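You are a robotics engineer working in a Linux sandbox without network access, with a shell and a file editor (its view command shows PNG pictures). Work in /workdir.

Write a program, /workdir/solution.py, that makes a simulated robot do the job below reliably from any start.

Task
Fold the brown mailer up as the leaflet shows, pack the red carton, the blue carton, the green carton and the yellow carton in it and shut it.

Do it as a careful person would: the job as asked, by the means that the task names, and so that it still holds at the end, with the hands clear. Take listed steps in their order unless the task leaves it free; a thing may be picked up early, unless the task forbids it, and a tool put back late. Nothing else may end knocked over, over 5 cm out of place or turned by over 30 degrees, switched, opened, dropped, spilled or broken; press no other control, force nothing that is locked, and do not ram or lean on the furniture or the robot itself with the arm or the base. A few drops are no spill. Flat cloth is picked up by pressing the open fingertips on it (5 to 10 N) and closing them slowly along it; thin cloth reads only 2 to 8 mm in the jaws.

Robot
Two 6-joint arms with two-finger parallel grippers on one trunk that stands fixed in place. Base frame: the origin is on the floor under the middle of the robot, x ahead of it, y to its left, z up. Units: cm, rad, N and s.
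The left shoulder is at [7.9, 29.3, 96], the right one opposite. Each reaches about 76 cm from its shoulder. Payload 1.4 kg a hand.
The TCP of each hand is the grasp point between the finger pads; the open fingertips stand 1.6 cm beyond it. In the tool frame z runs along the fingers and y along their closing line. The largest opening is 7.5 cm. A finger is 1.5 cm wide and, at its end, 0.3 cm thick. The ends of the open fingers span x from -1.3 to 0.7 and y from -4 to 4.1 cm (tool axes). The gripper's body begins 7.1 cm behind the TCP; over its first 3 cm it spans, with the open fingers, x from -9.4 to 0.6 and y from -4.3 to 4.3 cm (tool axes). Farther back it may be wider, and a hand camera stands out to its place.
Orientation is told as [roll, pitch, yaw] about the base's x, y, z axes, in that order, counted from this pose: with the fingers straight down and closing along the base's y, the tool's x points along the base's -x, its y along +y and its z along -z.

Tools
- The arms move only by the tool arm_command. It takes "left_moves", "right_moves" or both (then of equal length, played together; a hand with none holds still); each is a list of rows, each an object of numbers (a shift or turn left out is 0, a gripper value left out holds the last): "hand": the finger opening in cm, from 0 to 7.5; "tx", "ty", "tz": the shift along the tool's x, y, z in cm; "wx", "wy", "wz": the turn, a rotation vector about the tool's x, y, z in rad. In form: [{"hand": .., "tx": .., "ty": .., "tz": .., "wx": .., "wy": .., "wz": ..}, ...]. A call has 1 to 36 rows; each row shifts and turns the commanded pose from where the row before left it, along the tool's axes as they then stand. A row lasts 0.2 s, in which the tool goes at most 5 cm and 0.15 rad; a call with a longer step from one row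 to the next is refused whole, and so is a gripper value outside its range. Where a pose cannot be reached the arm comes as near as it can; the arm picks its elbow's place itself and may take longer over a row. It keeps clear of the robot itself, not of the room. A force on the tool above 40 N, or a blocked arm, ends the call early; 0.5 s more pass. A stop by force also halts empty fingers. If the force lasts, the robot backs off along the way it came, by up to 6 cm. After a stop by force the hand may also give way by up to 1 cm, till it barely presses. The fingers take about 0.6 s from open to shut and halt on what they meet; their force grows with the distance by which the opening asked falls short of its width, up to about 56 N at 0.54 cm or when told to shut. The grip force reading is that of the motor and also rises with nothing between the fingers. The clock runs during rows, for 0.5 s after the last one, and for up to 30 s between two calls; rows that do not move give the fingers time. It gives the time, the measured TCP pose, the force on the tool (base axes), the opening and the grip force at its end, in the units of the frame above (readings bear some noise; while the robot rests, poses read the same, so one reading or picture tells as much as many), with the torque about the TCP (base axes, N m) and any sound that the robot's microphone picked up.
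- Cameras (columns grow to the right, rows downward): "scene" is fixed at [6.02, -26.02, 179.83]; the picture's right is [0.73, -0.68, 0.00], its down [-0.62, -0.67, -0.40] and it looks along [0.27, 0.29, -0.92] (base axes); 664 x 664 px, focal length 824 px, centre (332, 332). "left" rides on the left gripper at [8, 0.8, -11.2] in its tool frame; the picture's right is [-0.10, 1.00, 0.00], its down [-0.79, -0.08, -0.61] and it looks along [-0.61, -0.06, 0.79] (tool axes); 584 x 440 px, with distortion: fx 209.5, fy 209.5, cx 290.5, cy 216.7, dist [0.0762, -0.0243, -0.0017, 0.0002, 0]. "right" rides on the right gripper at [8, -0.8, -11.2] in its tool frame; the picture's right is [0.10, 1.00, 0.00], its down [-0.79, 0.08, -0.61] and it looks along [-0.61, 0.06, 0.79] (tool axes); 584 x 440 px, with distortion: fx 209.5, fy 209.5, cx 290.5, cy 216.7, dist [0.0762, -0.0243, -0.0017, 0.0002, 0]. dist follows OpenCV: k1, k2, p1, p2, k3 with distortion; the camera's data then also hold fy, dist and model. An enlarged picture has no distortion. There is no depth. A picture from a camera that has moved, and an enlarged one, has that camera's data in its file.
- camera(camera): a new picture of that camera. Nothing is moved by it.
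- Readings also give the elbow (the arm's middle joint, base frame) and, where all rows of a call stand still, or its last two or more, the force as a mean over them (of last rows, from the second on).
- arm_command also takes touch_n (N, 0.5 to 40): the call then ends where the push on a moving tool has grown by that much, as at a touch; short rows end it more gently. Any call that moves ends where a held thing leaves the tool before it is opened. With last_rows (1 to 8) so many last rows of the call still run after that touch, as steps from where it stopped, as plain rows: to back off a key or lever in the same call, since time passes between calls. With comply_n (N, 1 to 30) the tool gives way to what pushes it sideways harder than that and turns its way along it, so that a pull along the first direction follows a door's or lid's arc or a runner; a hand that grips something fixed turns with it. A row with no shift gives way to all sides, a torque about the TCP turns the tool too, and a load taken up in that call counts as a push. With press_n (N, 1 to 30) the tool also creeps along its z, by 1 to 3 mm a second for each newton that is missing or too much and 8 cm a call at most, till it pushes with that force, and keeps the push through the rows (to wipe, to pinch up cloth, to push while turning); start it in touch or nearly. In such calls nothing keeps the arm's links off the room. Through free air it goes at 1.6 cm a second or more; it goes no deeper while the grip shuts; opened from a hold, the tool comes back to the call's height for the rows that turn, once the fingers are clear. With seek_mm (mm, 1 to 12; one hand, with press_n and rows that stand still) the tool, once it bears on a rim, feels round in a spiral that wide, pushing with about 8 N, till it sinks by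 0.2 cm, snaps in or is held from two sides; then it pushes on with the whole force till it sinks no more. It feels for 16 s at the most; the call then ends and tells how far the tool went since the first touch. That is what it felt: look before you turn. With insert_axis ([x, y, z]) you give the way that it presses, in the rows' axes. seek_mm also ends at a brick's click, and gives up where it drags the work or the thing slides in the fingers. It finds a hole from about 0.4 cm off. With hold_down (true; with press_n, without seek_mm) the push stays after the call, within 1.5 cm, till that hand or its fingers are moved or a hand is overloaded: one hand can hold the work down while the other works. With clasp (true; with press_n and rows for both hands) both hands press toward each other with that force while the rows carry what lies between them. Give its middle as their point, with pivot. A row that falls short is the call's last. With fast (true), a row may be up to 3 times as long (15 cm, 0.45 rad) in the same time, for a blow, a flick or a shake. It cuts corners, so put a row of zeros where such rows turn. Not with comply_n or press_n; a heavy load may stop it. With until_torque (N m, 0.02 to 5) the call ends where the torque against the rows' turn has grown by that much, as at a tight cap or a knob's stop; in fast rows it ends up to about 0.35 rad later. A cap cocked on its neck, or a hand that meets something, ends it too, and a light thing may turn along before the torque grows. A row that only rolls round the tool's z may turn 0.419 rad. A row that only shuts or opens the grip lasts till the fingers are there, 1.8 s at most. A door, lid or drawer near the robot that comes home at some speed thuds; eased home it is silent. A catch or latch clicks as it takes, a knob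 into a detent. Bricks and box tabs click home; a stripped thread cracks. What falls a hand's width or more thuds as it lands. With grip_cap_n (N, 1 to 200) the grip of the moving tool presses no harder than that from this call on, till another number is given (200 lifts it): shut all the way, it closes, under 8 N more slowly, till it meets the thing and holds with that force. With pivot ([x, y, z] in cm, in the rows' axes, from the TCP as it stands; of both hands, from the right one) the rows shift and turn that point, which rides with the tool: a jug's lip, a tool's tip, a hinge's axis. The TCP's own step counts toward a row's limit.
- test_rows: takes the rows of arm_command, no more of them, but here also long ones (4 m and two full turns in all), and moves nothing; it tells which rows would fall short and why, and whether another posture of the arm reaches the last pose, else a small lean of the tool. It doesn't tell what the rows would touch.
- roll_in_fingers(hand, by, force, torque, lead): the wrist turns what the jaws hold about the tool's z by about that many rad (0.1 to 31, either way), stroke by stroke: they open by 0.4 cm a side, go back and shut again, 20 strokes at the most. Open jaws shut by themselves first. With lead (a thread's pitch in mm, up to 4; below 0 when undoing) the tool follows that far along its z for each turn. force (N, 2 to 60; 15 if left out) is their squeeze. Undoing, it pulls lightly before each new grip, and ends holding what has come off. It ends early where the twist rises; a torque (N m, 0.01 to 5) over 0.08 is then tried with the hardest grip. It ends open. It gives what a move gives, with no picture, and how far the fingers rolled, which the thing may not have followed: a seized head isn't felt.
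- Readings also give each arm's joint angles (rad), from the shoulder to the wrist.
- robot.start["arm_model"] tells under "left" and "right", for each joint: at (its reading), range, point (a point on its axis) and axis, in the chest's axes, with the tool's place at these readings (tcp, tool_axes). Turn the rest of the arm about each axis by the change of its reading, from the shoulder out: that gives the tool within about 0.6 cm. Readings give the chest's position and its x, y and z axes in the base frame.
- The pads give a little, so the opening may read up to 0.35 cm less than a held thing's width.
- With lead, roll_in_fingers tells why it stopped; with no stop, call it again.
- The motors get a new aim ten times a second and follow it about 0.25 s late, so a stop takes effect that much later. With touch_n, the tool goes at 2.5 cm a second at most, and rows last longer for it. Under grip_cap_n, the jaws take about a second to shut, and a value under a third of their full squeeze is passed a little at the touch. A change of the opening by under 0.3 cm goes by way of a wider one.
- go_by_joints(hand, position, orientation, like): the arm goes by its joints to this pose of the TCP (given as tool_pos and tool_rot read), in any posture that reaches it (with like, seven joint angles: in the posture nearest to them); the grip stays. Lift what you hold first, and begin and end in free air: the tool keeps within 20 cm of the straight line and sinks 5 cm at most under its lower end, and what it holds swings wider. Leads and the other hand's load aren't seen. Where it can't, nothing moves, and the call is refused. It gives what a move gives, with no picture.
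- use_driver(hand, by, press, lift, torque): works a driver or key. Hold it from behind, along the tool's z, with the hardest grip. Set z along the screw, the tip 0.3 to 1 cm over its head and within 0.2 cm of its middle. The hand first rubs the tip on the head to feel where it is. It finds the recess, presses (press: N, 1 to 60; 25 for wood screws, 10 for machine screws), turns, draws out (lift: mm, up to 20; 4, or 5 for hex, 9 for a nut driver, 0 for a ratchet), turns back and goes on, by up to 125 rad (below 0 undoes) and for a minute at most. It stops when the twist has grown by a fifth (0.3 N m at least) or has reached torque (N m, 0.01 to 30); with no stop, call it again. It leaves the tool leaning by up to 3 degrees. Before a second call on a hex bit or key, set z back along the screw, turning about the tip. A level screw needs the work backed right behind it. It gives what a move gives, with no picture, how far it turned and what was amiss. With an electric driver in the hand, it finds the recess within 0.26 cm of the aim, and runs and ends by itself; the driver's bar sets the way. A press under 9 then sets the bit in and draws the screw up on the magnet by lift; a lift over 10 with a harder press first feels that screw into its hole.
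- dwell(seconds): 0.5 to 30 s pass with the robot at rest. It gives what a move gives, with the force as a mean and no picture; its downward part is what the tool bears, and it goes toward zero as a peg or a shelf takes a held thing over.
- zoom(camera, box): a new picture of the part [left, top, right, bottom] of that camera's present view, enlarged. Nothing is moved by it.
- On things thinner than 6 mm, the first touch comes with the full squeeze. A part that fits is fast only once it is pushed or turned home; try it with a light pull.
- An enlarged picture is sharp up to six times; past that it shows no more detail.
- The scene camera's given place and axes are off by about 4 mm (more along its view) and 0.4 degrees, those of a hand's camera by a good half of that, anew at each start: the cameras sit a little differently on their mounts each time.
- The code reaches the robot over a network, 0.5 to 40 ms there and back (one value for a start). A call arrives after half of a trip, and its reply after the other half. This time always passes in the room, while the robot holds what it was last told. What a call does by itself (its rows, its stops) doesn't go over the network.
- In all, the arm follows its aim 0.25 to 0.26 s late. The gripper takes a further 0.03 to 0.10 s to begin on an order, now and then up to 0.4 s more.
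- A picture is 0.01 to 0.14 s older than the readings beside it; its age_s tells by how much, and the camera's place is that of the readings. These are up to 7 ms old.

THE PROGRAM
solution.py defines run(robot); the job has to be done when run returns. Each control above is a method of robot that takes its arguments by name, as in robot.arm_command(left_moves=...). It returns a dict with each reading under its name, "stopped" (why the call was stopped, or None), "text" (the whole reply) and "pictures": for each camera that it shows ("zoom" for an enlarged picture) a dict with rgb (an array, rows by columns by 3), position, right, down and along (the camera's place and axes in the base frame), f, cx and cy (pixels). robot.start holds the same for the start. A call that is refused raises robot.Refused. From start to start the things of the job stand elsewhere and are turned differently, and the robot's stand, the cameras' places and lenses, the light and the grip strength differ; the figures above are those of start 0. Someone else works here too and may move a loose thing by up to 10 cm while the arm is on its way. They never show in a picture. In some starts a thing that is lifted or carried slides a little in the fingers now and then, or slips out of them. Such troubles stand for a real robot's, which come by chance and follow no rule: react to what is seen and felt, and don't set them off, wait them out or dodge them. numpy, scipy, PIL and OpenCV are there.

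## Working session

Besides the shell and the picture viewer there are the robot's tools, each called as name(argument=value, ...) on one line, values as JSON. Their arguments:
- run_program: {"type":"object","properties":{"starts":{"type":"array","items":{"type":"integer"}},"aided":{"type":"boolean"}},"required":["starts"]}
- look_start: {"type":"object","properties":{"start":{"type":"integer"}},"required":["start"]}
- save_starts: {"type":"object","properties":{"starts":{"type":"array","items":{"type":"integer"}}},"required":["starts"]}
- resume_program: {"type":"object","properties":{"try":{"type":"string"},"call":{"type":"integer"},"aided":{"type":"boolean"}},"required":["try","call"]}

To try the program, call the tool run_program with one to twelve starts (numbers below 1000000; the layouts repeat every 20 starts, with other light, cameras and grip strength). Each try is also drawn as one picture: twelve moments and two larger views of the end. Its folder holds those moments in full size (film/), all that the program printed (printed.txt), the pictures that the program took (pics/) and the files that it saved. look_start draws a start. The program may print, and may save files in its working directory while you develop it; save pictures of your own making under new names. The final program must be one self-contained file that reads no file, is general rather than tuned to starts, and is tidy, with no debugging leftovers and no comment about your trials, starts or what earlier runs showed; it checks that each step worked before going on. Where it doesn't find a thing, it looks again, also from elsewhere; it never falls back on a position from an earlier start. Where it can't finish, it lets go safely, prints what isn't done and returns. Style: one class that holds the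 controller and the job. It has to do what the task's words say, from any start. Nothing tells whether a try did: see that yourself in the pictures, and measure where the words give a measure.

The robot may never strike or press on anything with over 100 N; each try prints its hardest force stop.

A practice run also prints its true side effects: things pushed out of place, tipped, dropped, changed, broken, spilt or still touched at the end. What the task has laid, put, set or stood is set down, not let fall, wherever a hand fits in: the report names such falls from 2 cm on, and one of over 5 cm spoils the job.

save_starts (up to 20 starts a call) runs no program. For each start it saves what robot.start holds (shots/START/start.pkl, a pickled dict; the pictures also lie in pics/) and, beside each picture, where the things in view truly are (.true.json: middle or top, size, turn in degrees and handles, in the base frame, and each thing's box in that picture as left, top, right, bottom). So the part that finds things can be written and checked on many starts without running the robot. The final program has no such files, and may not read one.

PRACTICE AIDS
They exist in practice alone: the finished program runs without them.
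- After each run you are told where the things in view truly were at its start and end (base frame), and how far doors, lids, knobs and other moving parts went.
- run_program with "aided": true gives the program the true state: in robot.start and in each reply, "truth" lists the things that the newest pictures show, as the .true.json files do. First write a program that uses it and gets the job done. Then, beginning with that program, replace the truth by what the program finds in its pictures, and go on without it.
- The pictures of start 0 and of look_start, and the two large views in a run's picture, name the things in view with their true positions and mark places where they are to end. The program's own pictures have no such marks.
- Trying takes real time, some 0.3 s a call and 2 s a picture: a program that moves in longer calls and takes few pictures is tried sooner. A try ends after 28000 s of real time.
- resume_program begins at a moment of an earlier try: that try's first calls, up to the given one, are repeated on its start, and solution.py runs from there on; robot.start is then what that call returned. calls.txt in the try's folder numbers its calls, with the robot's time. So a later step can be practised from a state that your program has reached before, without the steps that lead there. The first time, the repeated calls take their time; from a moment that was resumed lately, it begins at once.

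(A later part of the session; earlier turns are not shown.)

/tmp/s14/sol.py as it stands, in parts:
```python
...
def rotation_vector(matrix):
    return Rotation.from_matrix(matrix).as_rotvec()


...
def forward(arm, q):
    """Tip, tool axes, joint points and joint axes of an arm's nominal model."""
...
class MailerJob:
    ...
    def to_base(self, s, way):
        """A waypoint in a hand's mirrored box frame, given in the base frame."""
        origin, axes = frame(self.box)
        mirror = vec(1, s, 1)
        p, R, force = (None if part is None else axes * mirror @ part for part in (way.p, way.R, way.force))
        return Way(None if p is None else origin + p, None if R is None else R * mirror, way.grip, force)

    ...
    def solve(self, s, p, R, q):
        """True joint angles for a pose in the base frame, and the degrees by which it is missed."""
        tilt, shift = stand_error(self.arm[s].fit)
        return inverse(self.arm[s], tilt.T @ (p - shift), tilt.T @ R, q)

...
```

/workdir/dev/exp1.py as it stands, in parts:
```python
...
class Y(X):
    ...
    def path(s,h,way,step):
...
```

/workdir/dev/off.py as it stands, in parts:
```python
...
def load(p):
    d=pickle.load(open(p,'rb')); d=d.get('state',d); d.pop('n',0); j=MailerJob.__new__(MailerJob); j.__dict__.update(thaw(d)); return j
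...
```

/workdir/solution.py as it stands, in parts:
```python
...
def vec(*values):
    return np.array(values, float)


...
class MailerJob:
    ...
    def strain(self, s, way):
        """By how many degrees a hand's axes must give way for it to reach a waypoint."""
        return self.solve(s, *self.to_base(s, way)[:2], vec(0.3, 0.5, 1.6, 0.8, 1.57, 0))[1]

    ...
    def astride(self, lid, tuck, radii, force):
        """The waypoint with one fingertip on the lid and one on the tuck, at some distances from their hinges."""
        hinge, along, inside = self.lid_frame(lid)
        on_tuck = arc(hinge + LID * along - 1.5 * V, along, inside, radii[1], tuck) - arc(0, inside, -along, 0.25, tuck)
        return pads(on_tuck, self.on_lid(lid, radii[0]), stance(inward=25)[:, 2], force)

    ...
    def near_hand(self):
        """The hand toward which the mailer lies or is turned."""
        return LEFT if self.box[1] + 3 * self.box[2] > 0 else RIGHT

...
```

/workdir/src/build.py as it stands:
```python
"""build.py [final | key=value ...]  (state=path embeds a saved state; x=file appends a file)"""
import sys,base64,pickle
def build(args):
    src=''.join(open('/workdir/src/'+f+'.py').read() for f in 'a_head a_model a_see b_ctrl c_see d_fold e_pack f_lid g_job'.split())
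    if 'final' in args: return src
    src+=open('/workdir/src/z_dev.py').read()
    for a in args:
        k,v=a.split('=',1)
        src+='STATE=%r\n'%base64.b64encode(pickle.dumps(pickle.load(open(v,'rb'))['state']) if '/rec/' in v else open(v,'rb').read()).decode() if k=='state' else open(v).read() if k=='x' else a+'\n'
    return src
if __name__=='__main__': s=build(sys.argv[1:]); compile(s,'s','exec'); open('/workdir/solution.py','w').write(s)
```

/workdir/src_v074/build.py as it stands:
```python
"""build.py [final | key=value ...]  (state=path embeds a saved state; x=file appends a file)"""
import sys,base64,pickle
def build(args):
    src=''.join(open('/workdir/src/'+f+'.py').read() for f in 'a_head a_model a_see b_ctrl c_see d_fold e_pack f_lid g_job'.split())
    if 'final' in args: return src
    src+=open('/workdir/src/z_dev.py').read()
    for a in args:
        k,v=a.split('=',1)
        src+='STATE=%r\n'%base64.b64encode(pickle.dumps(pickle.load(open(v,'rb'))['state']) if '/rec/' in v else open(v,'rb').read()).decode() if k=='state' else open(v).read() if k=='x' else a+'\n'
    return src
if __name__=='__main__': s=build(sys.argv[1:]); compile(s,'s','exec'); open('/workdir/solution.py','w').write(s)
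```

```bash
cd /workdir && cat src/d_fold.py
```

```text
    # ------------------------------------------------------------------ holding the mailer

    def press_down(self, s, u, v):
        """Holds the mailer by pressing a part of it on the table."""
        R, p = stance(inward=8), vec(u, v, CARD)
        if self.arm[s].holds == 'base' and np.linalg.norm(self.aim(s).p - p) < 1.2:
            return
        self.withdraw(s)
        self.approach(s, Way(p + 11 * Z + 2 * V, R, 0), Way(p + 3.5 * Z, R))
        self.go(s, Way(p), Way(force=-23 * Z), step=0.6)
        self.arm[s].holds = 'base'

    def pinch(self, s, part):
        """Shuts the fingers and checks that card is between them."""
        self.arm[s].holds = part
        self.go(s, Way(grip=0), wait=0.6, grip_cap_n=200)
        if not 0.12 < self.width(s) < 0.8:
            raise InterruptedError(f'the fingers missed the {part}')

    def carry(self, s, pose):
        """Slides the pinched mailer to a pose."""
        way = self.aim(s)
        self.box = np.array(pose)
        self.go(s, way, step=0.8, carrying=True)

    def hold_front(self, s):
        """Holds the mailer in its place by its upright front wall."""
        if self.arm[s].holds == 'front' and self.width(s) > 0.12:
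            return
        self.free_hands()
        R, hinge = stance(-90, 3, 42), vec(-HALF_U, 2.5, CARD / 2)
        p = arc(hinge, -U, Z, 3.5, self.fold['front'])
        self.approach(s, Way(vec(-6, 14, 12), stance(-70, inward=35), 4), Way(p + 4 * Z, R))
        self.go(s, Way(p), step=1.5)
        self.pinch(s, 'front')
        self.carry(s, self.work)
        self.go(s, Way(force=-12 * Z))
        self.look()

    def lid_grip(self, back, lid, out=0.0):
        """The pinch on the side of the lid, or `out` cm short of it, with the back wall and the lid at these angles."""
        R = stance(-90, inward=70)
        way = swung(Way(vec(HALF_U, 6.2, 8) - out * R[:, 2], R), BACK_HINGE + WALL * Z, turn(y=-lid))
        return swung(way, BACK_HINGE, turn(y=90 - back))

    def take_lid(self, s):
        """Pinches the upright lid from the side, just above its hinge."""
        angles = self.fold['back'], self.fold['lid']
        self.approach(s, self.lid_grip(*angles, 11)._replace(grip=5))
        self.go(s, self.lid_grip(*angles), step=2)
        self.pinch(s, 'lid')

    def hold_lid(self, s, force):
        """Holds the mailer in its place by its upright lid, pressed down with some force."""
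        if self.arm[s].holds == 'lid' and self.width(s) > 0.12 and self.fold['base'] < 8:
            return
        self.free_hands()
        self.take_lid(s)
        self.carry(s, self.work)
        self.go(s, Way(force=-force * Z))
        self.look()

    def free_hands(self):
        """Takes both hands off the mailer, and looks how it lies then."""
        busy = any(self.arm[s].way_out for s in SIDES)
        for s in sorted(SIDES, key=lambda s: self.arm[s].holds is not None):
            self.withdraw(s)
        if busy:
            self.look()

    # ------------------------------------------------------------------ back and front walls

    def pry_ear(self, s, push):
        """Lifts a back ear off the table by the friction of a fingertip pushed against its edge."""
        def at(radius, angle):
            return arc(vec(7.3, EAR_V + 0.25, 0), V, Z, radius, angle)
        self.approach(s, Way(at(EAR + 0.8, 0) + 6 * Z, stance(), 0))
        self.go(s, Way(at(EAR + 0.7, 0) + Z), step=2)
        self.go(s, Way(at(EAR + 0.5, 0)), Way(force=-4.5 * Z), step=0.4)
        self.move({s: [Way(at(EAR, 0), force=vec(0, -min(push, 8), -4.5))],
                   -s: [Way(force=vec(0, -0.35 * push, -24))]}, step=0.4, wait=0.4)
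        self.go(s, *[Way(at(EAR, a), force=-np.interp(a, [27, 42], [push, 3.2]) * V)
                     for a in (7, 15, 22, 28, 35, 42)], step=0.35, wait=1)
        self.move({s: [Way(at(EAR + 1, 0) + 3.7 * Z, force=0 * Z)], -s: [Way(force=-23 * Z)]}, step=1)

    def lift_back(self, s, attempt):
        """Starts the back wall's crease by its ear, and draws the blank to its first place by it."""
        ear = ('back ear', s)
        self.press_down(-s, 6.5 if self.fold['back'] < 6 or self.fold[ear] < 10 else 3.5, 5)
        if self.fold[ear] < 10:
            return self.pry_ear(s, 10.5 + min(attempt, 4) / 2 if self.fold[ear] < 5 else 6)

        def lower_finger(p, R, grip):
            return Way(p - R[:, 1] * grip / 2, R, grip)
        flat, R = stance(inward=30), stance(ahead=-15, inward=30)
        p = arc(vec(7, EAR_V, CARD / 2), V, Z, 1.5, 60)
        R = stance(ahead=-15 + self.strain(s, Way(p, R)), inward=30)
        self.approach(s, lower_finger(vec(7, 14.8, 5), flat, 4))
        self.go(s, lower_finger(vec(7, 13.8, 0.35), flat, 4), step=1.5)
        self.go(s, lower_finger(vec(7, 12, 0.35), flat, 4), *[lower_finger(p, R, g) for g in (4, 3, 2, 1, 0)], step=0.8)
        self.pinch(s, 'ear')
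        self.withdraw(-s)

        def raised(angle, out=0):
            return swung(Way(p - out * R[:, 2], R), BACK_HINGE, turn(y=-angle))
        self.go(s, *map(raised, np.linspace(10, 68, 6)), step=0.6, wait=4, carrying=True)
        self.go(s, *map(raised, (57, 46, 36)), step=0.8, carrying=True)
        self.fold.update({'back': 32, ear: 55})
        self.box = self.box + vec(0, -1.4, 7) * s
        self.look()
        p, R, _, _ = self.aim(s)
        self.arm[s].way_out = [Way(p - 7 * R[:, 2])]
        self.carry(s, self.first_place(self.work))
        self.fold.update({'back': 29, ear: 32})

    def flatten_ear(self, s):
        """Presses a back ear outward, so that it does not prop the back wall up."""
        ear, back = ('back ear', s), self.fold['back']
        self.press_down(-s, 0, 16.8)
        hinge, inside = arc(BACK_HINGE + EAR_V * V, U, Z, 2.2, back), arc(0, Z, -U, 1, back)
        ways = [Way(arc(hinge, V, inside, 3.6, a)) for a in np.linspace(self.fold[ear] + 35, 0, 4)]
        self.approach(s, Way(ways[0].p + 5 * Z, stance(ahead=back / 2), 0))
        self.go(s, *ways, Way(force=-1.5 * inside), step=1, wait=2)
        self.arm[s].way_out = [Way(ways[-1].p + vec(-2, 4, 5))]
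        self.withdraw(s)
        self.fold[ear] = 20

    def crease(self, s, wall, touch, angle):
        """Presses a wall down to an angle, as hard as it takes, and keeps it there while the crease sets.

        `touch` gives the fingertip's waypoint for a distance from the hinge and an angle.
        """
        end, force, held, reached = END[wall], 5, 0, 137
        for _ in range(13):
            goal = min(reached + 4, angle)
            way = touch(4.6, goal)
            self.go(s, way._replace(force=vec(-end * (0.8 + 0.15 * force), 0, -force)), step=1, wait=1)
            u, _, z = arc(0, end * U, Z, 4.6, goal) + self.tip(s) - way.p
            reached = np.degrees(np.arctan2(z, end * u))
            force = np.clip(force + np.interp(angle - reached, [-3, 0, 4.5], [-9, 0, 7]), 0, 30)
            held += reached > angle - 2
            if held == 4:
                break

    def fold_back(self, s, angle):
        """Folds the back wall far over, so that it springs back to upright."""
        def touch(radius, angle, force=0.0, v=-3, inward=8, ahead=-6):
            normal = arc(0, Z, -U, 1, angle)
            p = arc(BACK_HINGE + v * V, U, Z, radius, angle) + 0.6 * U - CARD / 2 * normal
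            return Way(p, stance(0, ahead, inward), 0, force * normal)
        for side in SIDES:
            if self.fold['back ear', side] > 36:
                self.withdraw(side)
                self.flatten_ear(side)
        self.press_down(-s, 0, 16.8)
        self.look()
        start = self.fold['back'] + 0.7 * self.fold['lid'] - 13
        self.approach(s, touch(17, start + 20, 0, 18, 50, 25), touch(17, start, 0, 13, 50, 28))
        self.go(s, touch(17, start, 0, 5.8, 50, 28), step=2.5)
        self.go(s, *[touch(17, a, 0, 5.8, 50, (110 - a) / 3.3) for a in np.linspace(start, 86, 5)[1:]], step=1.5)
        self.arm[s].way_out = [Way(vec(11, 5, 11), stance(inward=25)), Way(vec(10, 19, 13))]
        self.go(s, touch(16, 88, 0, 2, 35, -3), touch(11, 90, 0, -2, 28, -4), step=1.5)
        crank = [touch(9.5, 95, 1, -3, 24, -4), touch(9, 102, 1.8, -3, 18, -3), touch(9, 112, 2, -3, 12, -3),
                 touch(8.5, 122, 2.2), touch(7, 131, 2.5), touch(4.9, 137, 4)]
        self.go(s, *crank, step=1)
        self.crease(s, 'back', touch, angle)
        self.go(s, *[way._replace(force=0 * Z) for way in crank[::-1]], touch(10, 82, 0, 0, 22, 0), step=1.2)
        self.fold.update({'back': 86, ('back ear', LEFT): -25, ('back ear', RIGHT): -25})

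    def lift_front(self, s):
        """Starts the front wall's crease.  The other hand tips the mailer back, so that it can be pinched."""
        def grip(slope, angle, out=0):
            hinge = arc(BACK_HINGE + 3.5 * V, -U, Z, 2 * HALF_U, slope)
            R = stance(-90, 90 - max(angle, 52), 20)
            return Way(arc(hinge, -U, Z, 3.2, angle) - out * R[:, 2], R)
        self.hold_lid(-s, 0)
        self.go(-s, *[self.lid_grip(angle, self.fold['lid']) for angle in (76, 64, 52)], step=0.8, carrying=True)
        self.arm[-s].way_out = [self.lid_grip(52, self.fold['lid'], 11)]
        self.fold.update({'base': 20, 'back': 75})
        self.look()
        slope = self.fold['base']
        start = slope + self.fold['front']
        self.approach(s, Way(vec(-8, 15, 15), stance(-60, 20, 25), 7), grip(slope, start, 4.5))
        self.go(s, grip(slope, start), step=1.2)
        self.pinch(s, 'front')
        self.withdraw(-s)
        self.go(s, grip(slope, 52), grip(slope / 2, 65), grip(7, 77), grip(4, 90), grip(2, 102),
                step=0.8, wait=2.5, carrying=True)
        self.go(s, grip(1, 85), grip(0, 70), grip(0, 58), step=0.9, carrying=True)
        self.arm[s].way_out = [grip(0, 60, 5), Way(vec(-8, 15, 13), stance(-60, 15, 25))]
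        self.fold.update({'front': 52, 'base': 0})
        self.carry(s, self.work)

    def fold_front(self, s, angle):
        """Folds the front wall far over, so that it springs back to upright."""
        def touch(radius, angle, force=0.0):
            normal = arc(0, Z, U, 1, angle)
            p = arc(vec(-HALF_U, -3.5, CARD / 2), -U, Z, radius, angle) - 0.25 * U - CARD / 2 * normal + 0.2 * Z
            return Way(p, stance(-90, np.interp(angle, [55, 100], [20, 10]), 20), 0, force * normal)
        self.press_down(-s, 0, 16.8)
        self.look()
        rest = self.fold['front']
        start = touch(4.6, rest - 20)
        self.approach(s, Way(vec(-8, 14, 13), stance(-60, 15, 25), 0), Way(start.p + vec(0, 2, 6), start.R))
        self.go(s, start, step=2)
        self.go(s, *[touch(4.5, a, min((a - rest) / 12, 3.8)) for a in np.linspace(rest, 135, 5)], step=0.9)
        self.fold['front'] = 133
        self.look()
        self.crease(s, 'front', touch, angle)
        self.go(s, *[touch(4.6, a) for a in (135, 110, 85, 65)], step=1.2)
        self.fold.update({'front': 86, ('front ear', LEFT): -25, ('front ear', RIGHT): -25})

    # ------------------------------------------------------------------ ears and side walls

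    def fold_ear(self, s, wall, angle):
        """Pushes an ear round its hinge with the shut fingers."""
        end, ear = END[wall], (wall + ' ear', s)
        if wall == 'front':
            self.hold_front(-s)
        else:
            self.hold_lid(-s, 5)
        up = arc(0, end * U, Z, 1, self.fold[wall])
        inside = np.cross(up, end * V)
        hinge = vec(end * HALF_U, EAR_V, CARD / 2) + 1.9 * up

        def touch(a):
            p = arc(hinge, V, inside, 3.4, a) - arc(0, inside, -V, 0.5, a)
            if wall == 'front':
                return Way(p, stance(-90, inward=35), 0)
            return Way(p, turn(z=np.interp(a, [-30, 20, 120], [-8, 10, 55])) @ stance(inward=47), 0)

        def push(a):
            return touch(a)._replace(force=arc(0, inside, -V, 1.3, a))
        first = min(self.fold[ear], 60)
        start = touch(max(first - 25, -65))
        self.approach(s, Way(start.p + vec(0, 5, 6), start.R, 0))
        self.go(s, Way(start.p + vec(end, 2.5, 1.5)), start, step=2)
        self.go(s, *map(push, np.linspace(first, angle, 8)), step=1, wait=3)
        self.go(s, touch(110)._replace(force=0 * Z), touch(80), touch(50), step=1.5)
        self.arm[s].way_out = [Way(touch(50).p + vec(0, 4, 5), touch(50).R)]
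        self.fold[ear] = 75

    def square_back(self, s):
        """Sets the back wall upright and the lid in line with it, so that a side flap clears both ear and wing."""
        lid = self.fold['lid']
        self.take_lid(s)
        self.go(s, self.lid_grip(90, lid), self.lid_grip(90, -18 * (lid > 0)), step=0.6, wait=2, carrying=True)
        self.go(s, self.lid_grip(89, 0), step=0.6, carrying=True)
        self.arm[s].way_out = [self.lid_grip(89, 0, 11)]
        self.withdraw(s)
        self.fold.update({'back': 88, 'lid': 0})
        self.look()

    def raise_flap(self, s):
        """Creases a side flap upward.  The other hand lifts the mailer for the fingers to get under it."""
        self.hold_front(-s)
        held = self.aim(-s)
        self.approach(s, Way(vec(FLAP_U, 24, 6), stance(inward=48), 0))
        self.go(-s, Way(force=0 * Z), swung(Way(held.p + 3 * Z, held.R), HALF_V * V, turn(x=-2.5)), step=1)
        self.go(s, Way(vec(FLAP_U, 22.5, 0.7)), Way(vec(FLAP_U, 19, 0.7)), step=1.2)
        self.go(-s, held, Way(force=-12 * Z), step=1)
        self.go(s, *[on_flap(a, a, 1.4) for a in (20, 40, 60, 78, 98)], step=1, wait=2)
        self.go(s, *[on_flap(a, a, 0) for a in (80, 60, 40)], step=1.5)
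        self.arm[s].way_out = [Way(vec(FLAP_U, 22, 10))]
        self.fold.update({('outer', s): 48, ('front ear', s): 87, ('back ear', s): 85})

    def roll_wall(self, s):
        """Rolls the end of a raised side flap over the ears and down into the box."""
        def straddle(wall, end, force):
            inner = on_flap(wall, end, force)
            outer = arc(vec(FLAP_U, HALF_V, CARD / 2), V, Z, np.interp(end - wall, [55, 105, 165], [4.85, 3, 1.8]), wall)
            clear = np.interp(end - wall, [55, 80], [1.3, 0.33])
            return pads(inner.p, outer - arc(0, Z, -V, clear, wall), R[:, 2], inner.force * Z)
        for _ in range(2):
            if not 85 < self.fold['back'] < 91.5 - 0.45 * self.fold['lid']:
                self.square_back(s)
        R, rest, curl = stance(ahead=24), self.fold['outer', s], self.fold['top', s] + self.fold['inner', s]
        if curl < 60:
            start = on_flap(rest - 10, rest + curl - 10, 0)
            self.approach(s, start._replace(p=start.p + vec(0, 6, 3)))
            self.go(s, *[on_flap(a, a + curl, 1.4) for a in np.linspace(rest - 10, 95, 4)], step=1)
            self.go(s, on_flap(90, max(120, 95 + curl), 2.3), step=0.7)
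        else:
            start = straddle(rest - 8, rest + curl - 25, 0)
            self.approach(s, start._replace(p=start.p - 7 * start.R[:, 2]))
            self.go(s, start, *[straddle(a, a + curl - 12, 0) for a in np.linspace(rest, 90, 4)], step=1)
        for end in (145, 170, 195, 210, 225, 240, 250):
            if end > 80 + curl:
                self.go(s, straddle(90, end, 2.5), step=0.4)

    def seat_tab(self, s):
        """Squeezes a rolled wall, which brings its tab to the slot, and draws the pinch down until the tab clicks."""
        R, clicks = stance(ahead=24), self.clicks
        for lift in (0.1, 0.3, 0.3):
            self.go(s, Way(vec(FLAP_U, 8.5, self.tip(s)[2] + lift), R, 0, 0 * Z), step=0.3, wait=0.8)
            if self.width(s) < 1.1:
                break
        for squeeze in (13, 7, 19):
            if self.clicks == clicks and self.width(s) < 1.1:
                self.go(s, Way(force=0 * Z), Way(grip=1.4), wait=0.4)
                self.go(s, Way(vec(FLAP_U, 8.5, 2)), Way(grip=0), step=0.3, wait=0.8, grip_cap_n=squeeze)
            for part in (1, 1.5, 1.8):
                if self.clicks == clicks and self.tip(s)[2] > 1.1:
                    self.go(s, Way(force=-min(part * squeeze, 30) * Z), wait=0.6)
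        self.go(s, Way(force=0 * Z))
        self.go(s, Way(grip=3), wait=0.4, grip_cap_n=200)
        if self.clicks > clicks:
            self.latched.add(s)
        self.fold.update({('outer', s): 90, ('top', s): 80, ('inner', s): 99,
                          ('front ear', s): 90, ('back ear', s): 90})

    def lock_side(self, s):
        """Rolls a side wall, unless that is done, and locks it."""
        self.hold_front(-s)
        ways = [Way(vec(-4, 18, 14), stance(ahead=24), 4), Way(vec(-4.6, 8.2, 10), stance(ahead=24))]
        if self.fold['top', s] + self.fold['inner', s] < 155:
            self.roll_wall(s)
        else:
            self.approach(s, *ways)
            self.go(s, Way(vec(FLAP_U, 8, 2.2)), step=1.2)
        self.seat_tab(s)
        self.arm[s].way_out = ways[::-1]
```

```bash
cd /workdir && echo "### 10 lock"; grep -n "robot's body" runs/076_start10/log.txt | head -3 | cut -c1-220; awk '/locking the left/{f=1} f' runs/076_start10/log.txt | head -42 | cut -c1-190; echo "### 17"; awk '/MARK 6/{f=1} f' runs/076_start17/log.txt | grep -E "see (left|right)|cartons|moving|approach" | head -14 | cut -c1-170; echo "### 11";  awk '/MARK 6/{f=1} f' runs/076_start11/log.txt | grep -E "see (left|right)|see.*blue|cartons|moving|approach" | head -24 | cut -c1-170
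```

```text
### 10 lock
374:  !! out of reach, approached as far as the arm can: row 3 (row 3: the arm would meet the robot's body; short by 0.6 cm and 0.017 rad) heard: click
375:  !! out of reach, approached as far as the arm can: row 1 (row 1: the arm would meet the robot's body; short by 2.4 cm and 0.087 rad)
376:  !! out of reach, approached as far as the arm can: row 1 (row 1: the arm would meet the robot's body; short by 2.4 cm and 0.087 rad)
-- locking the left wall
392 577 approach l @5.9,16.5,11.7 e0.3,0.1,-0.2 F-3,-1,1 w4.98  box 37.0,2.0,1.0/0
393 579 take_lid l @5.7,6.2,8.0 e-0.4,-0.0,0.0 F0,1,2 w4.98  box 37.0,2.0,1.0/0 Lbe=82
394 581 pinch l @5.7,6.2,8.0 e-0.1,-0.1,-0.1 F2,1,1 w0.18  box 37.0,2.0,1.0/0
395 585 square_back l @5.9,6.2,7.9 e0.7,-0.0,-0.0 F-2,-1,1 w0.18  box 37.1,2.0,0.0/0 B=82 Lid=-7 Lbe=78
396 586 square_back l @5.3,6.2,8.0 e0.1,-0.2,-0.0 F4,-1,-0 w0.18  box 37.1,2.0,0.0/0 Lid=1 Lbe=84 Lo=42
397 588 withdraw l @5.3,6.2,8.0 e0.1,-0.1,-0.1 F1,0,-1 w4.02  box 37.1,2.0,0.0/0
398 590 withdraw l @5.4,16.5,11.8 e0.5,-0.0,-0.1 F-3,-1,1 w4.02  box 37.1,2.0,0.0/0 B=89
399 593 withdraw l @0.1,24.0,14.0 e0.3,-0.1,-0.0 F-3,-1,-1 w7.44  box 37.1,2.0,0.0/0
  look 400 37.0,2.4,-0.1 | err -0.1,0.4,-0.1 Lfe+7
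402 596 approach l @-2.4,23.0,8.3 e-0.5,0.1,-0.1 F-0,-1,2 w0.00  box 37.1,2.0,0.0/0
403 600 roll_wall l @-2.4,8.2,9.8 e0.1,-0.4,0.2 F-3,3,0 w0.00  box 37.1,2.0,0.0/0 Lfe=90 Lo=90 Lt=9 Li=6
404 601 roll_wall l @-2.4,7.0,9.5 e0.1,-0.1,0.0 F-1,4,3 w0.00  box 37.1,2.0,0.0/0 Lt=18 Li=12
405 603 roll_wall l @-2.4,7.9,6.7 e-0.3,-0.0,-0.1 F-1,-0,4 w5.65  box 37.1,2.0,0.0/0 Lbe=90 Lt=49
406 604 roll_wall l @-2.4,7.0,5.4 e-0.3,0.1,-0.2 F-2,2,4 w5.15  box 37.1,2.0,0.0/0 Lt=77
407 606 roll_wall l @-2.4,6.9,4.1 e0.0,-0.2,0.0 F-1,1,2 w5.15  box 37.2,2.0,0.0/0 Lt=97
408 607 roll_wall l @-2.4,7.0,3.5 e0.1,-0.3,0.1 F-1,1,4 w4.19  box 37.2,2.1,0.0/0 Li=23
409 608 roll_wall l @-2.4,7.3,3.0 e0.2,-0.4,0.1 F-2,2,4 w3.80  box 37.2,2.1,0.0/0 Li=35
410 609 roll_wall l @-2.4,7.6,2.5 e0.2,-0.5,0.2 F-2,1,3 w3.10  box 37.2,2.1,0.0/0 Li=48
411 611 roll_wall l @-2.4,7.9,2.2 e0.3,-0.3,0.1 F1,-0,2 w2.58  box 37.2,2.1,0.0/0 Li=59
412 613 seat_tab l @-2.4,8.5,2.5 e0.2,-0.9,0.0 F-1,5,1 w1.98  box 37.2,2.1,0.0/0 Lt=94 Li=68
413 615 seat_tab l @-2.4,8.5,2.8 e0.3,-0.3,-0.0 F2,-2,-6 w0.87  box 37.2,2.1,0.0/0 Lt=70 Li=110
414 616 seat_tab l @-2.4,8.5,2.8 e0.3,-0.3,0.1 F2,-2,-2 w1.45  box 37.2,2.1,0.0/0 Li=105
415 619 seat_tab l @-2.4,8.5,2.0 e0.3,-0.2,0.0 F-1,-2,4 w0.90  box 37.2,2.1,0.0/0 Li=109
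416 621 seat_tab l @-2.4,8.5,2.0 e0.3,-0.4,0.0 F1,-2,18 w0.90  box 37.2,2.1,0.0/0
417 623 seat_tab l @-2.4,8.5,2.0 e0.1,-0.3,-0.1 F1,-2,22 w0.90  box 37.2,2.1,0.0/0
418 624 seat_tab l @-2.4,8.5,2.0 e0.1,-0.4,-0.1 F1,-2,25 w0.90  box 37.2,2.1,0.0/0
419 626 seat_tab l @-2.4,8.5,2.0 e0.3,-0.1,-0.0 F-1,-0,1 w1.37  box 37.2,2.1,0.0/0 Lt=75 Li=104
420 629 seat_tab l @-2.4,8.5,2.0 e0.2,-0.2,-0.0 F2,-2,3 w0.87  box 37.2,2.1,0.0/0
421 630 seat_tab l @-2.4,8.5,2.0 e0.3,-0.3,-0.0 F-1,0,10 w0.87  box 37.2,2.1,0.0/0
422 632 seat_tab l @-2.4,8.5,2.0 e0.3,-0.4,-0.0 F0,-1,12 w0.87  box 37.2,2.1,0.0/0
423 633 seat_tab l @-2.4,8.5,2.0 e0.3,-0.3,-0.1 F-1,-1,15 w0.87  box 37.2,2.1,0.0/0
424 635 seat_tab l @-2.4,8.5,2.0 e0.2,-0.2,-0.1 F-1,0,-0 w1.36  box 37.2,2.1,0.0/0 Lt=78 Li=102
425 638 seat_tab l @-2.4,8.5,2.0 e0.3,-0.2,-0.1 F-1,-0,1 w0.89  box 37.2,2.1,0.0/0
426 640 seat_tab l @-2.4,8.5,2.0 e0.2,-0.4,-0.1 F0,-1,17 w0.89  box 37.2,2.1,0.0/0
  !! out of reach, approached as far as the arm can: row 3 (row 3: the arm would meet the robot's body; short by 0.6 cm and 0.017 rad) heard: click
  !! out of reach, approached as far as the arm can: row 1 (row 1: the arm would meet the robot's body; short by 2.4 cm and 0.087 rad)
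  !! out of reach, approached as far as the arm can: row 1 (row 1: the arm would meet the robot's body; short by 2.4 cm and 0.087 rad)
  !! out of reach, approached as far as the arm can: row 1 (row 1: the arm would meet the robot's body; short by 2.4 cm and 0.087 rad)
430 643 seat_tab l @-2.3,8.0,1.9 e-0.6,0.5,-0.4 F2,-2,21 w0.89  box 37.2,2.1,0.0/0 Lt=81
locking the left wall: out of reach, approached as far as the arm can: row 1 (row 1: the arm would meet the robot's body; short by 2.4 cm and 0.087 rad)
431 644 withdraw l @-2.4,8.5,2.0 e-0.7,0.2,-0.7 F4,-3,2 w1.45  box 37.2,2.2,1.0/1 Li=98
### 17
  see left 0.01 red 0.0,-0.2,-0.6 
  see left 0.02 blue -0.5,0.3,-0.2 
  see left 0.02 green 0.0,-0.3,-0.9 
  see left 0.36 yellow -1.3,0.1,86.9 
  see right 0.51 yellow -0.5,-0.3,-0.7 
563 692 approach l @-8.1,11.1,23.5 e-0.0,-0.2,-0.1 F-1,-1,-2 w7.49  box 36.9,0.4,0.0/0
  see left 0.06 yellow -0.4,0.5,-1.1 
  cartons red 9.9,13.6/98 blue 3.4,-27.3/19 green 17.0,13.1/163 yellow 10.3,-30.7/179
568 698 approach r @3.4,27.3,5.8 e-0.9,-0.1,0.0 F2,1,1 w5.84  box 36.9,0.4,0.0/0
  see right 0.02 blue 0.5,-0.3,0.4 
moving the blue carton: the blue carton is not where it was
  see left 0.01 red 0.1,-0.2,-0.5 
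  see left 0.02 blue -0.4,0.2,-0.3 
  see left 0.02 green 0.0,-0.3,-0.6 
### 11
  see scene 2.30 blue 2.8,-1.2,19.2 
  see scene 0.62 blue 0.7,-0.8,21.9 
  see left 0.02 blue -0.5,0.5,-0.1 
  see left 0.03 green -0.6,0.1,-0.5 
  see right 0.04 yellow -0.5,-0.5,0.3 
  cartons red 12.2,19.6/111 blue -3.8,-21.8/159 green 20.9,18.0/50 yellow 21.4,-14.7/26
377 561 approach r @-3.8,21.8,5.8 e-0.4,0.1,-0.1 F-1,1,2 w5.82  box 39.7,3.2,-1.0/0
  see right 0.02 blue 0.3,-0.6,-0.9 
moving the blue carton: the blue carton is not where it was
  see scene 0.29 blue 0.2,-0.2,2.8 
  see scene 0.62 blue 0.7,-0.8,21.9 
  see left 0.02 blue -0.5,0.5,-0.9 
  see left 0.03 green -0.5,0.1,-0.6 
  see right 0.04 yellow -0.3,-0.2,0.3 
  cartons red 12.2,19.6/111 blue -3.8,-21.8/159 green 20.9,18.0/50 yellow 21.6,-14.5/26
397 569 approach r @-3.8,21.8,5.8 e0.0,0.0,-0.0 F-1,-1,2 w5.76  box 39.7,3.2,-1.0/0
  see right 0.02 blue 0.1,-0.3,0.0 
moving the blue carton: the blue carton is not where it was
  see scene 0.28 blue 0.2,-0.1,2.8 
  see scene 0.62 blue 0.7,-0.8,21.9 
  see left 0.02 blue -0.5,0.5,-0.2 
  see left 0.03 green -0.5,0.1,-0.4 
  see right 0.04 yellow -0.2,-0.2,0.3 
  cartons red 12.2,19.6/111 blue -3.8,-21.8/159 green 20.9,18.0/50 yellow 21.7,-14.5/26
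```

```bash
cd /workdir && cat dev/off.py dev/ed.py; cat /tmp/o3.py; cat > /tmp/o5.py <<'E'
import sys; sys.path.insert(0,'/workdir/dev')
from off import *
import solution as S
for n in (0,2,7,12,14,15,16,18,19):
    j=load('/workdir/runs/076_start%d/state_8.pkl'%n)
    o=[]
    for s in (1,-1):
        w=j.astride(0,96,(9.2,1.4),None)
        o.append([round(j.strain(s,w._replace(p=w.p+S.vec(*d)))) for d in ((0,0,0),(0,0,4),(0,3,0),(0,3,4),(0,5.5,0),(0,5.5,4))])
    print(n,j.box.round(1),j.near_hand(),o, j.reading['chest position'])
E
python3 /tmp/o5.py;  for n in 15 2 16 19; do echo "#### $n"; awk '/lowering/{g=1} g' runs/076_start$n/log.txt | grep -v withdraw | head -5 | cut -c1-140; done
```

```text
"offline: load(state path) gives a job without a robot"
import sys,pickle; sys.path.insert(0,'/workdir/src')
import build
G={}; exec(build.build([]),G); globals().update({k:v for k,v in G.items() if not k.startswith('__')})
def load(p):
    d=pickle.load(open(p,'rb')); d=d.get('state',d); d.pop('n',0); j=MailerJob.__new__(MailerJob); j.__dict__.update(thaw(d)); return j
LY={1:2.3,3:15,4:7.9,5:8.2,6:6.1,8:11.4,9:6.9,13:2.7}
def load74(n,k):
    j=load('/workdir/runs/074_start%d/state_%d.pkl'%(n,k)); j.leaflet=vec(j.leaflet,LY[n]); return j
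def stub(j,verbose=False):
    j.play=lambda rows,o:(None,0); j.tip=lambda s:j.aim(s).p; j.look=lambda *a:None; j.width=lambda s:0.25 if j.arm[s].holds not in COLOURS else 3; j.anchor=lambda s:None
    mv=j.move
    def move(ways,**k):
        mv(ways,**k); s=list(ways)[0]; f=sys._getframe(1)
        while f.f_code.co_name in('go','settle'): f=f.f_back
        if verbose and f.f_code.co_name!='withdraw': print(f.f_code.co_name,s,j.aim(s).p.round(1),round(j.arm[s].aim.grip,1),round(j.solve(s,*j.arm[s].aim[:2],j.arm[s].q)[1]))
    j.move=move; return j
def ed(f,*pairs):
    f='/workdir/src/'+f+'.py'; s=open(f).read()
    for a,b in zip(pairs[::2],pairs[1::2]):
        assert a in s,('missing',a); s=s.replace(a,b)
    open(f,'w').write(s)
def fn(f,name,new):
    "replace a whole function/method"
    import re
    f='/workdir/src/'+f+'.py'; s=open(f).read(); m=re.search(r'^( *)def '+name+r'\(',s,re.M); ind=len(m.group(1))
    e=re.search(r'\n\n+(?= {0,%d}\S|\Z)'%ind,s[m.start():]); end=m.start()+e.start() if e else len(s)
    open(f,'w').write(s[:m.start()]+new.strip('\n')+s[end:] if new else s[:m.start()]+s[m.start()+e.end():])
import sys,time; sys.path.insert(0,'/workdir/dev')
from off import *
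def dry(j):
    log=[]
    j.pick=lambda s,c,g:(log.append(c[0]+NAME[s][0].upper()),Way(g.p+3*Z,g.R,3))[1]
    for k in 'bring put_down settle free_hands find_cartons'.split(): setattr(j,k,lambda *a,**k:None)
    def hf(s):
        d=j.work-j.box; log.append('WAY%s'%d[:2].round())
        for c,b in j.cartons.items():
            if j.is_packed(b): j.cartons[c]=b._replace(pose=b.pose+d)
        j.box=j.work.copy()
    j.hold_front=hf
    t=time.time()
    try: j.pack_cartons()
    except RuntimeError as e: log.append('FAIL '+str(e))
    return log,round(time.time()-t,1)
if __name__=='__main__':
  for n in (1,3,4,5,6,8,9,13):
    j=load('/workdir/runs/074_start%d/state_6.pkl'%n); print(n,*dry(j))
0 [36.5  0.9  0.2] 1 [[7, 9, 22, 29, 4, 8], [26, 25, 7, 10, 18, 25]] [-0.01, -0.01, 96.0]
2 [37.   0.5  0.3] 1 [[18, 17, 8, 9, 5, 38], [28, 27, 9, 11, 15, 22]] [-0.01, -0.0, 96.0]
7 [37.2 -1.3  0.6] 1 [[32, 31, 12, 12, 11, 17], [17, 17, 10, 10, 30, 37]] [-0.0, 0.01, 96.01]
12 [37.2  2.6  0.8] 1 [[10, 15, 3, 8, 3, 8], [10, 36, 18, 17, 6, 10]] [-0.01, -0.02, 96.0]
14 [37.4  0.6  1.3] 1 [[15, 14, 11, 17, 20, 43], [27, 26, 8, 11, 17, 23]] [-0.0, -0.0, 96.0]
15 [37.1  0.7  0.2] 1 [[26, 25, 8, 11, 17, 23], [25, 24, 7, 10, 20, 10]] [-0.0, -0.01, 96.0]
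16 [37.3 -1.6 -0.2] -1 [[31, 30, 11, 12, 13, 10], [16, 15, 11, 10, 32, 40]] [0.01, -0.0, 96.01]
18 [37.3 -4.5  0.2] -1 [[11, 14, 28, 27, 10, 11], [8, 11, 24, 31, 7, 11]] [-0.02, 0.01, 96.0]
19 [37.2 -3.   0.2] -1 [[50, 16, 29, 28, 13, 13], [8, 10, 6, 10, 6, 10]] [-0.02, 0.0, 96.0]
#### 15
-- lowering the lid
  look 547 37.1,0.7,0.4 | err -0.1,0.0,-0.6
550 858 approach l @4.5,-1.5,19.3 e-0.3,0.6,0.1 F-6,2,-0 w4.16 STRAIN22 box 37.2,0.7,1.0/0
551 860 lower_lid l @4.8,-1.5,15.3 e-0.1,0.5,-0.4 F-1,1,1 w1.88 STRAIN25 box 36.2,0.8,1.0/0 Lid=4
552 863 lower_lid l @1.0,-1.5,14.4 e-0.2,0.5,-0.4 F4,-2,1 w1.88  box 32.1,0.7,2.0/0 Lid=2
#### 2
-- lowering the lid
  look 561 36.9,0.6,0.4 | err -0.3,-0.0,-0.6
564 874 approach l @4.4,-1.5,19.3 e-0.4,0.5,-0.1 F-6,3,-1 w4.13 STRAIN13 box 37.2,0.6,1.0/0
565 877 lower_lid l @4.7,-1.5,15.3 e-0.9,0.4,0.2 F-6,2,6 w1.88 STRAIN16 box 37.2,0.6,1.0/0 Lid=6 T=96
566 879 lower_lid l @1.0,-1.5,14.4 e-0.7,0.3,-0.3 F4,-2,5 w1.90  box 37.2,0.6,1.0/0 Lid=27 T=94
#### 16
-- lowering the lid
  look 591 37.2,-1.5,0.2 | err -0.1,-0.1,0.2
594 920 approach r @4.5,-1.5,19.3 e0.1,-0.4,-0.0 F-5,2,-1 w4.21 STRAIN13 box 37.3,-1.4,0.0/0
595 922 lower_lid r @4.8,-1.5,15.3 e-1.1,0.3,0.0 F-3,-1,5 w1.90 STRAIN15 box 37.4,-1.4,0.0/0 Lid=6 T=104
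596 925 lower_lid r @1.0,-1.5,14.4 e-0.4,0.2,-0.1 F4,-2,5 w1.83  box 37.4,-1.4,0.0/0 Lid=24 T=97
#### 19
-- lowering the lid
  look 574 37.2,-3.0,0.5 | err -0.1,-0.1,-0.5
577 891 approach r @4.2,-1.5,19.2 e-0.1,0.1,-0.0 F-6,3,-3 w4.19 STRAIN8 box 37.3,-2.9,1.0/0
578 894 lower_lid r @4.5,-1.5,15.2 e-0.5,0.4,0.1 F-7,2,7 w1.94 STRAIN4 box 37.4,-2.9,1.0/0 Lid=4 T=94
579 896 lower_lid r @1.0,-1.5,14.4 e-0.6,0.3,-0.1 F3,-2,6 w1.85  box 37.3,-2.9,1.0/0 Lid=25 T=90
```

```bash
cd /workdir && cat > /tmp/o6.py <<'E'
import sys; sys.path.insert(0,'/workdir/dev')
from off import *
j=load('/workdir/runs/076_start7/state_8.pkl'); s=1; arm=j.arm[s]
print(arm.limits.T)
w=j.to_base(s,j.astride(0,96,(9.2,1.4),None)); p,R=w.p,w.R
low = arm.limits[:, 0] +  vec(0.05, 0.05, 0.75, 0.1, 0.1, 0.1)
high = arm.limits[:, 1] - vec(0.05, 0.05, 0.05, 0.1, 0.1, 0.1)
q=vec(0.3, 0.5, 1.6, 0.8, 1.57, 0)
for it in range(30):
        tip, tool, points, axes = forward(arm, q)
        error = np.r_[p - tip, 2 * rotation_vector(R @ tool.T)]
        jacobian = np.r_[np.cross(axes, tip - points).T, 2 * axes.T]
        for _ in range(3):
            step = np.linalg.solve(jacobian.T @ jacobian + 0.02 * np.eye(6), jacobian.T @ error)
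            stuck = ((q <= low) & (step < 0)) | ((q >= high) & (step > 0))
            if not stuck.any(): break
            jacobian[:, stuck] = 0
        size = np.abs(step).max()
        if it>18: print(it,q,error,step)
        q = np.clip(q + step * 0.3 / max(size, 0.3), low, high)
E
python3 /tmp/o6.py
```

```text
[[-2.58 -1.54  0.03 -1.54  0.03 -2.06]
 [ 3.02  2.06  3.05  1.54  3.11  2.06]]
19 [ 0.47  1.02  0.78  1.44  0.58 -1.31] [ 0.24 -0.24 -0.02  0.93  0.14  0.29] [-0.  0.  0.  0. -0.  0.]
20 [ 0.47  1.02  0.78  1.44  0.58 -1.31] [ 0.24 -0.24 -0.02  0.93  0.14  0.29] [-0.  0.  0.  0. -0.  0.]
21 [ 0.47  1.02  0.78  1.44  0.58 -1.31] [ 0.24 -0.24 -0.02  0.93  0.14  0.29] [-0.  0.  0.  0. -0.  0.]
22 [ 0.47  1.02  0.78  1.44  0.58 -1.31] [ 0.24 -0.24 -0.02  0.93  0.14  0.29] [-0.  0.  0.  0. -0. -0.]
23 [ 0.47  1.02  0.78  1.44  0.58 -1.31] [ 0.24 -0.24 -0.02  0.93  0.14  0.29] [ 0. -0.  0.  0.  0.  0.]
24 [ 0.47  1.02  0.78  1.44  0.58 -1.31] [ 0.24 -0.24 -0.02  0.93  0.14  0.29] [ 0. -0.  0.  0.  0.  0.]
25 [ 0.47  1.02  0.78  1.44  0.58 -1.31] [ 0.24 -0.24 -0.02  0.93  0.14  0.29] [-0.  0.  0.  0. -0. -0.]
26 [ 0.47  1.02  0.78  1.44  0.58 -1.31] [ 0.24 -0.24 -0.02  0.93  0.14  0.29] [ 0. -0.  0.  0.  0.  0.]
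27 [ 0.47  1.02  0.78  1.44  0.58 -1.31] [ 0.24 -0.24 -0.02  0.93  0.14  0.29] [-0.  0.  0.  0. -0. -0.]
28 [ 0.47  1.02  0.78  1.44  0.58 -1.31] [ 0.24 -0.24 -0.02  0.93  0.14  0.29] [ 0.  0.  0.  0.  0. -0.]
29 [ 0.47  1.02  0.78  1.44  0.58 -1.31] [ 0.24 -0.24 -0.02  0.93  0.14  0.29] [ 0. -0.  0.  0. -0.  0.]
```

```bash
cd /workdir && cat > /tmp/o5.py <<'E'
import sys; sys.path.insert(0,'/workdir/dev')
from off import *
for n in (7,15,12,18):
  for dx in (0,2.6):
    j=load('/workdir/runs/076_start%d/state_8.pkl'%n); j.box[0]+=dx
    o=[]
    for s in (1,-1):
      oo=[]
      for T,r in ((104,2),(108,2.3),(111,2.6)):
        w=j.astride(0,T,(9.2,r),None)
        oo+=[(round(np.degrees(np.arcsin(w.R[2,1]))),*[round(j.strain(s,w._replace(p=w.p+vec(*d)))) for d in ((0,0,0),(0,0,4))])]
      o.append(oo)
    print(n,j.box.round(1),j.near_hand(),o)
E
python3 /tmp/o5.py
```

```text
7 [37.2 -1.3  0.6] 1 [[(-12, 0, 3), (-6, 0, 0), (0, 0, 0)], [(-12, 0, 12), (-6, 0, 0), (0, 0, 0)]]
7 [39.8 -1.3  0.6] 1 [[(-12, 4, 8), (-6, 0, 3), (0, 0, 0)], [(-12, 3, 7), (-6, 0, 2), (0, 0, 0)]]
15 [37.1  0.7  0.2] 1 [[(-13, 0, 4), (-6, 0, 0), (-1, 0, 0)], [(-13, 0, 3), (-6, 0, 0), (-1, 0, 0)]]
15 [39.7  0.7  0.2] 1 [[(-13, 5, 8), (-6, 0, 4), (-1, 0, 0)], [(-13, 4, 8), (-6, 0, 3), (-1, 0, 0)]]
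12 [37.2  2.6  0.8] 1 [[(-12, 0, 0), (-5, 0, 0), (0, 0, 0)], [(-12, 1, 5), (-5, 0, 0), (0, 0, 0)]]
12 [39.8  2.6  0.8] 1 [[(-12, 0, 10), (-5, 0, 0), (0, 0, 0)], [(-12, 6, 9), (-5, 1, 5), (0, 0, 1)]]
18 [37.3 -4.5  0.2] -1 [[(-12, 2, 6), (-6, 0, 2), (-1, 0, 0)], [(-12, 0, 1), (-6, 0, 0), (-1, 0, 0)]]
18 [39.9 -4.5  0.2] -1 [[(-12, 7, 10), (-6, 2, 6), (-1, 0, 2)], [(-12, 2, 19), (-6, 0, 0), (-1, 0, 0)]]
```

```bash
cd /workdir && sed -i 's/s=1; arm/s=-1; arm/; s/j.astride(0,96,(9.2,1.4),None)); p,R=w.p,w.R/j.astride(0,104,(9.2,2),None)); p,R=w.p+4*Z,w.R; tilt,shift=stand_error(arm.fit); p,R=tilt.T@(p-shift),tilt.T@R/; s/range(30)/range(60)/; s/it>18/it>53/' /tmp/o6.py && python3 /tmp/o6.py
```

```text
[[-2.58 -1.54  0.03 -1.54  0.03 -2.06]
 [ 3.02  2.06  3.05  1.54  3.11  2.06]]
54 [ 0.55  0.86  0.78  1.44  0.95 -1.11] [ 0.11  0.11 -0.   -0.28  0.01 -0.25] [-0.  0.  0.  0.  0.  0.]
55 [ 0.55  0.86  0.78  1.44  0.95 -1.11] [ 0.11  0.11 -0.   -0.28  0.01 -0.25] [-0.  0.  0.  0. -0. -0.]
56 [ 0.55  0.86  0.78  1.44  0.95 -1.11] [ 0.11  0.11 -0.   -0.28  0.01 -0.25] [-0.  0.  0.  0. -0. -0.]
57 [ 0.55  0.86  0.78  1.44  0.95 -1.11] [ 0.11  0.11 -0.   -0.28  0.01 -0.25] [ 0. -0.  0.  0.  0.  0.]
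58 [ 0.55  0.86  0.78  1.44  0.95 -1.11] [ 0.11  0.11 -0.   -0.28  0.01 -0.25] [-0.  0.  0.  0. -0. -0.]
59 [ 0.55  0.86  0.78  1.44  0.95 -1.11] [ 0.11  0.11 -0.   -0.28  0.01 -0.25] [-0.  0.  0.  0. -0. -0.]
```

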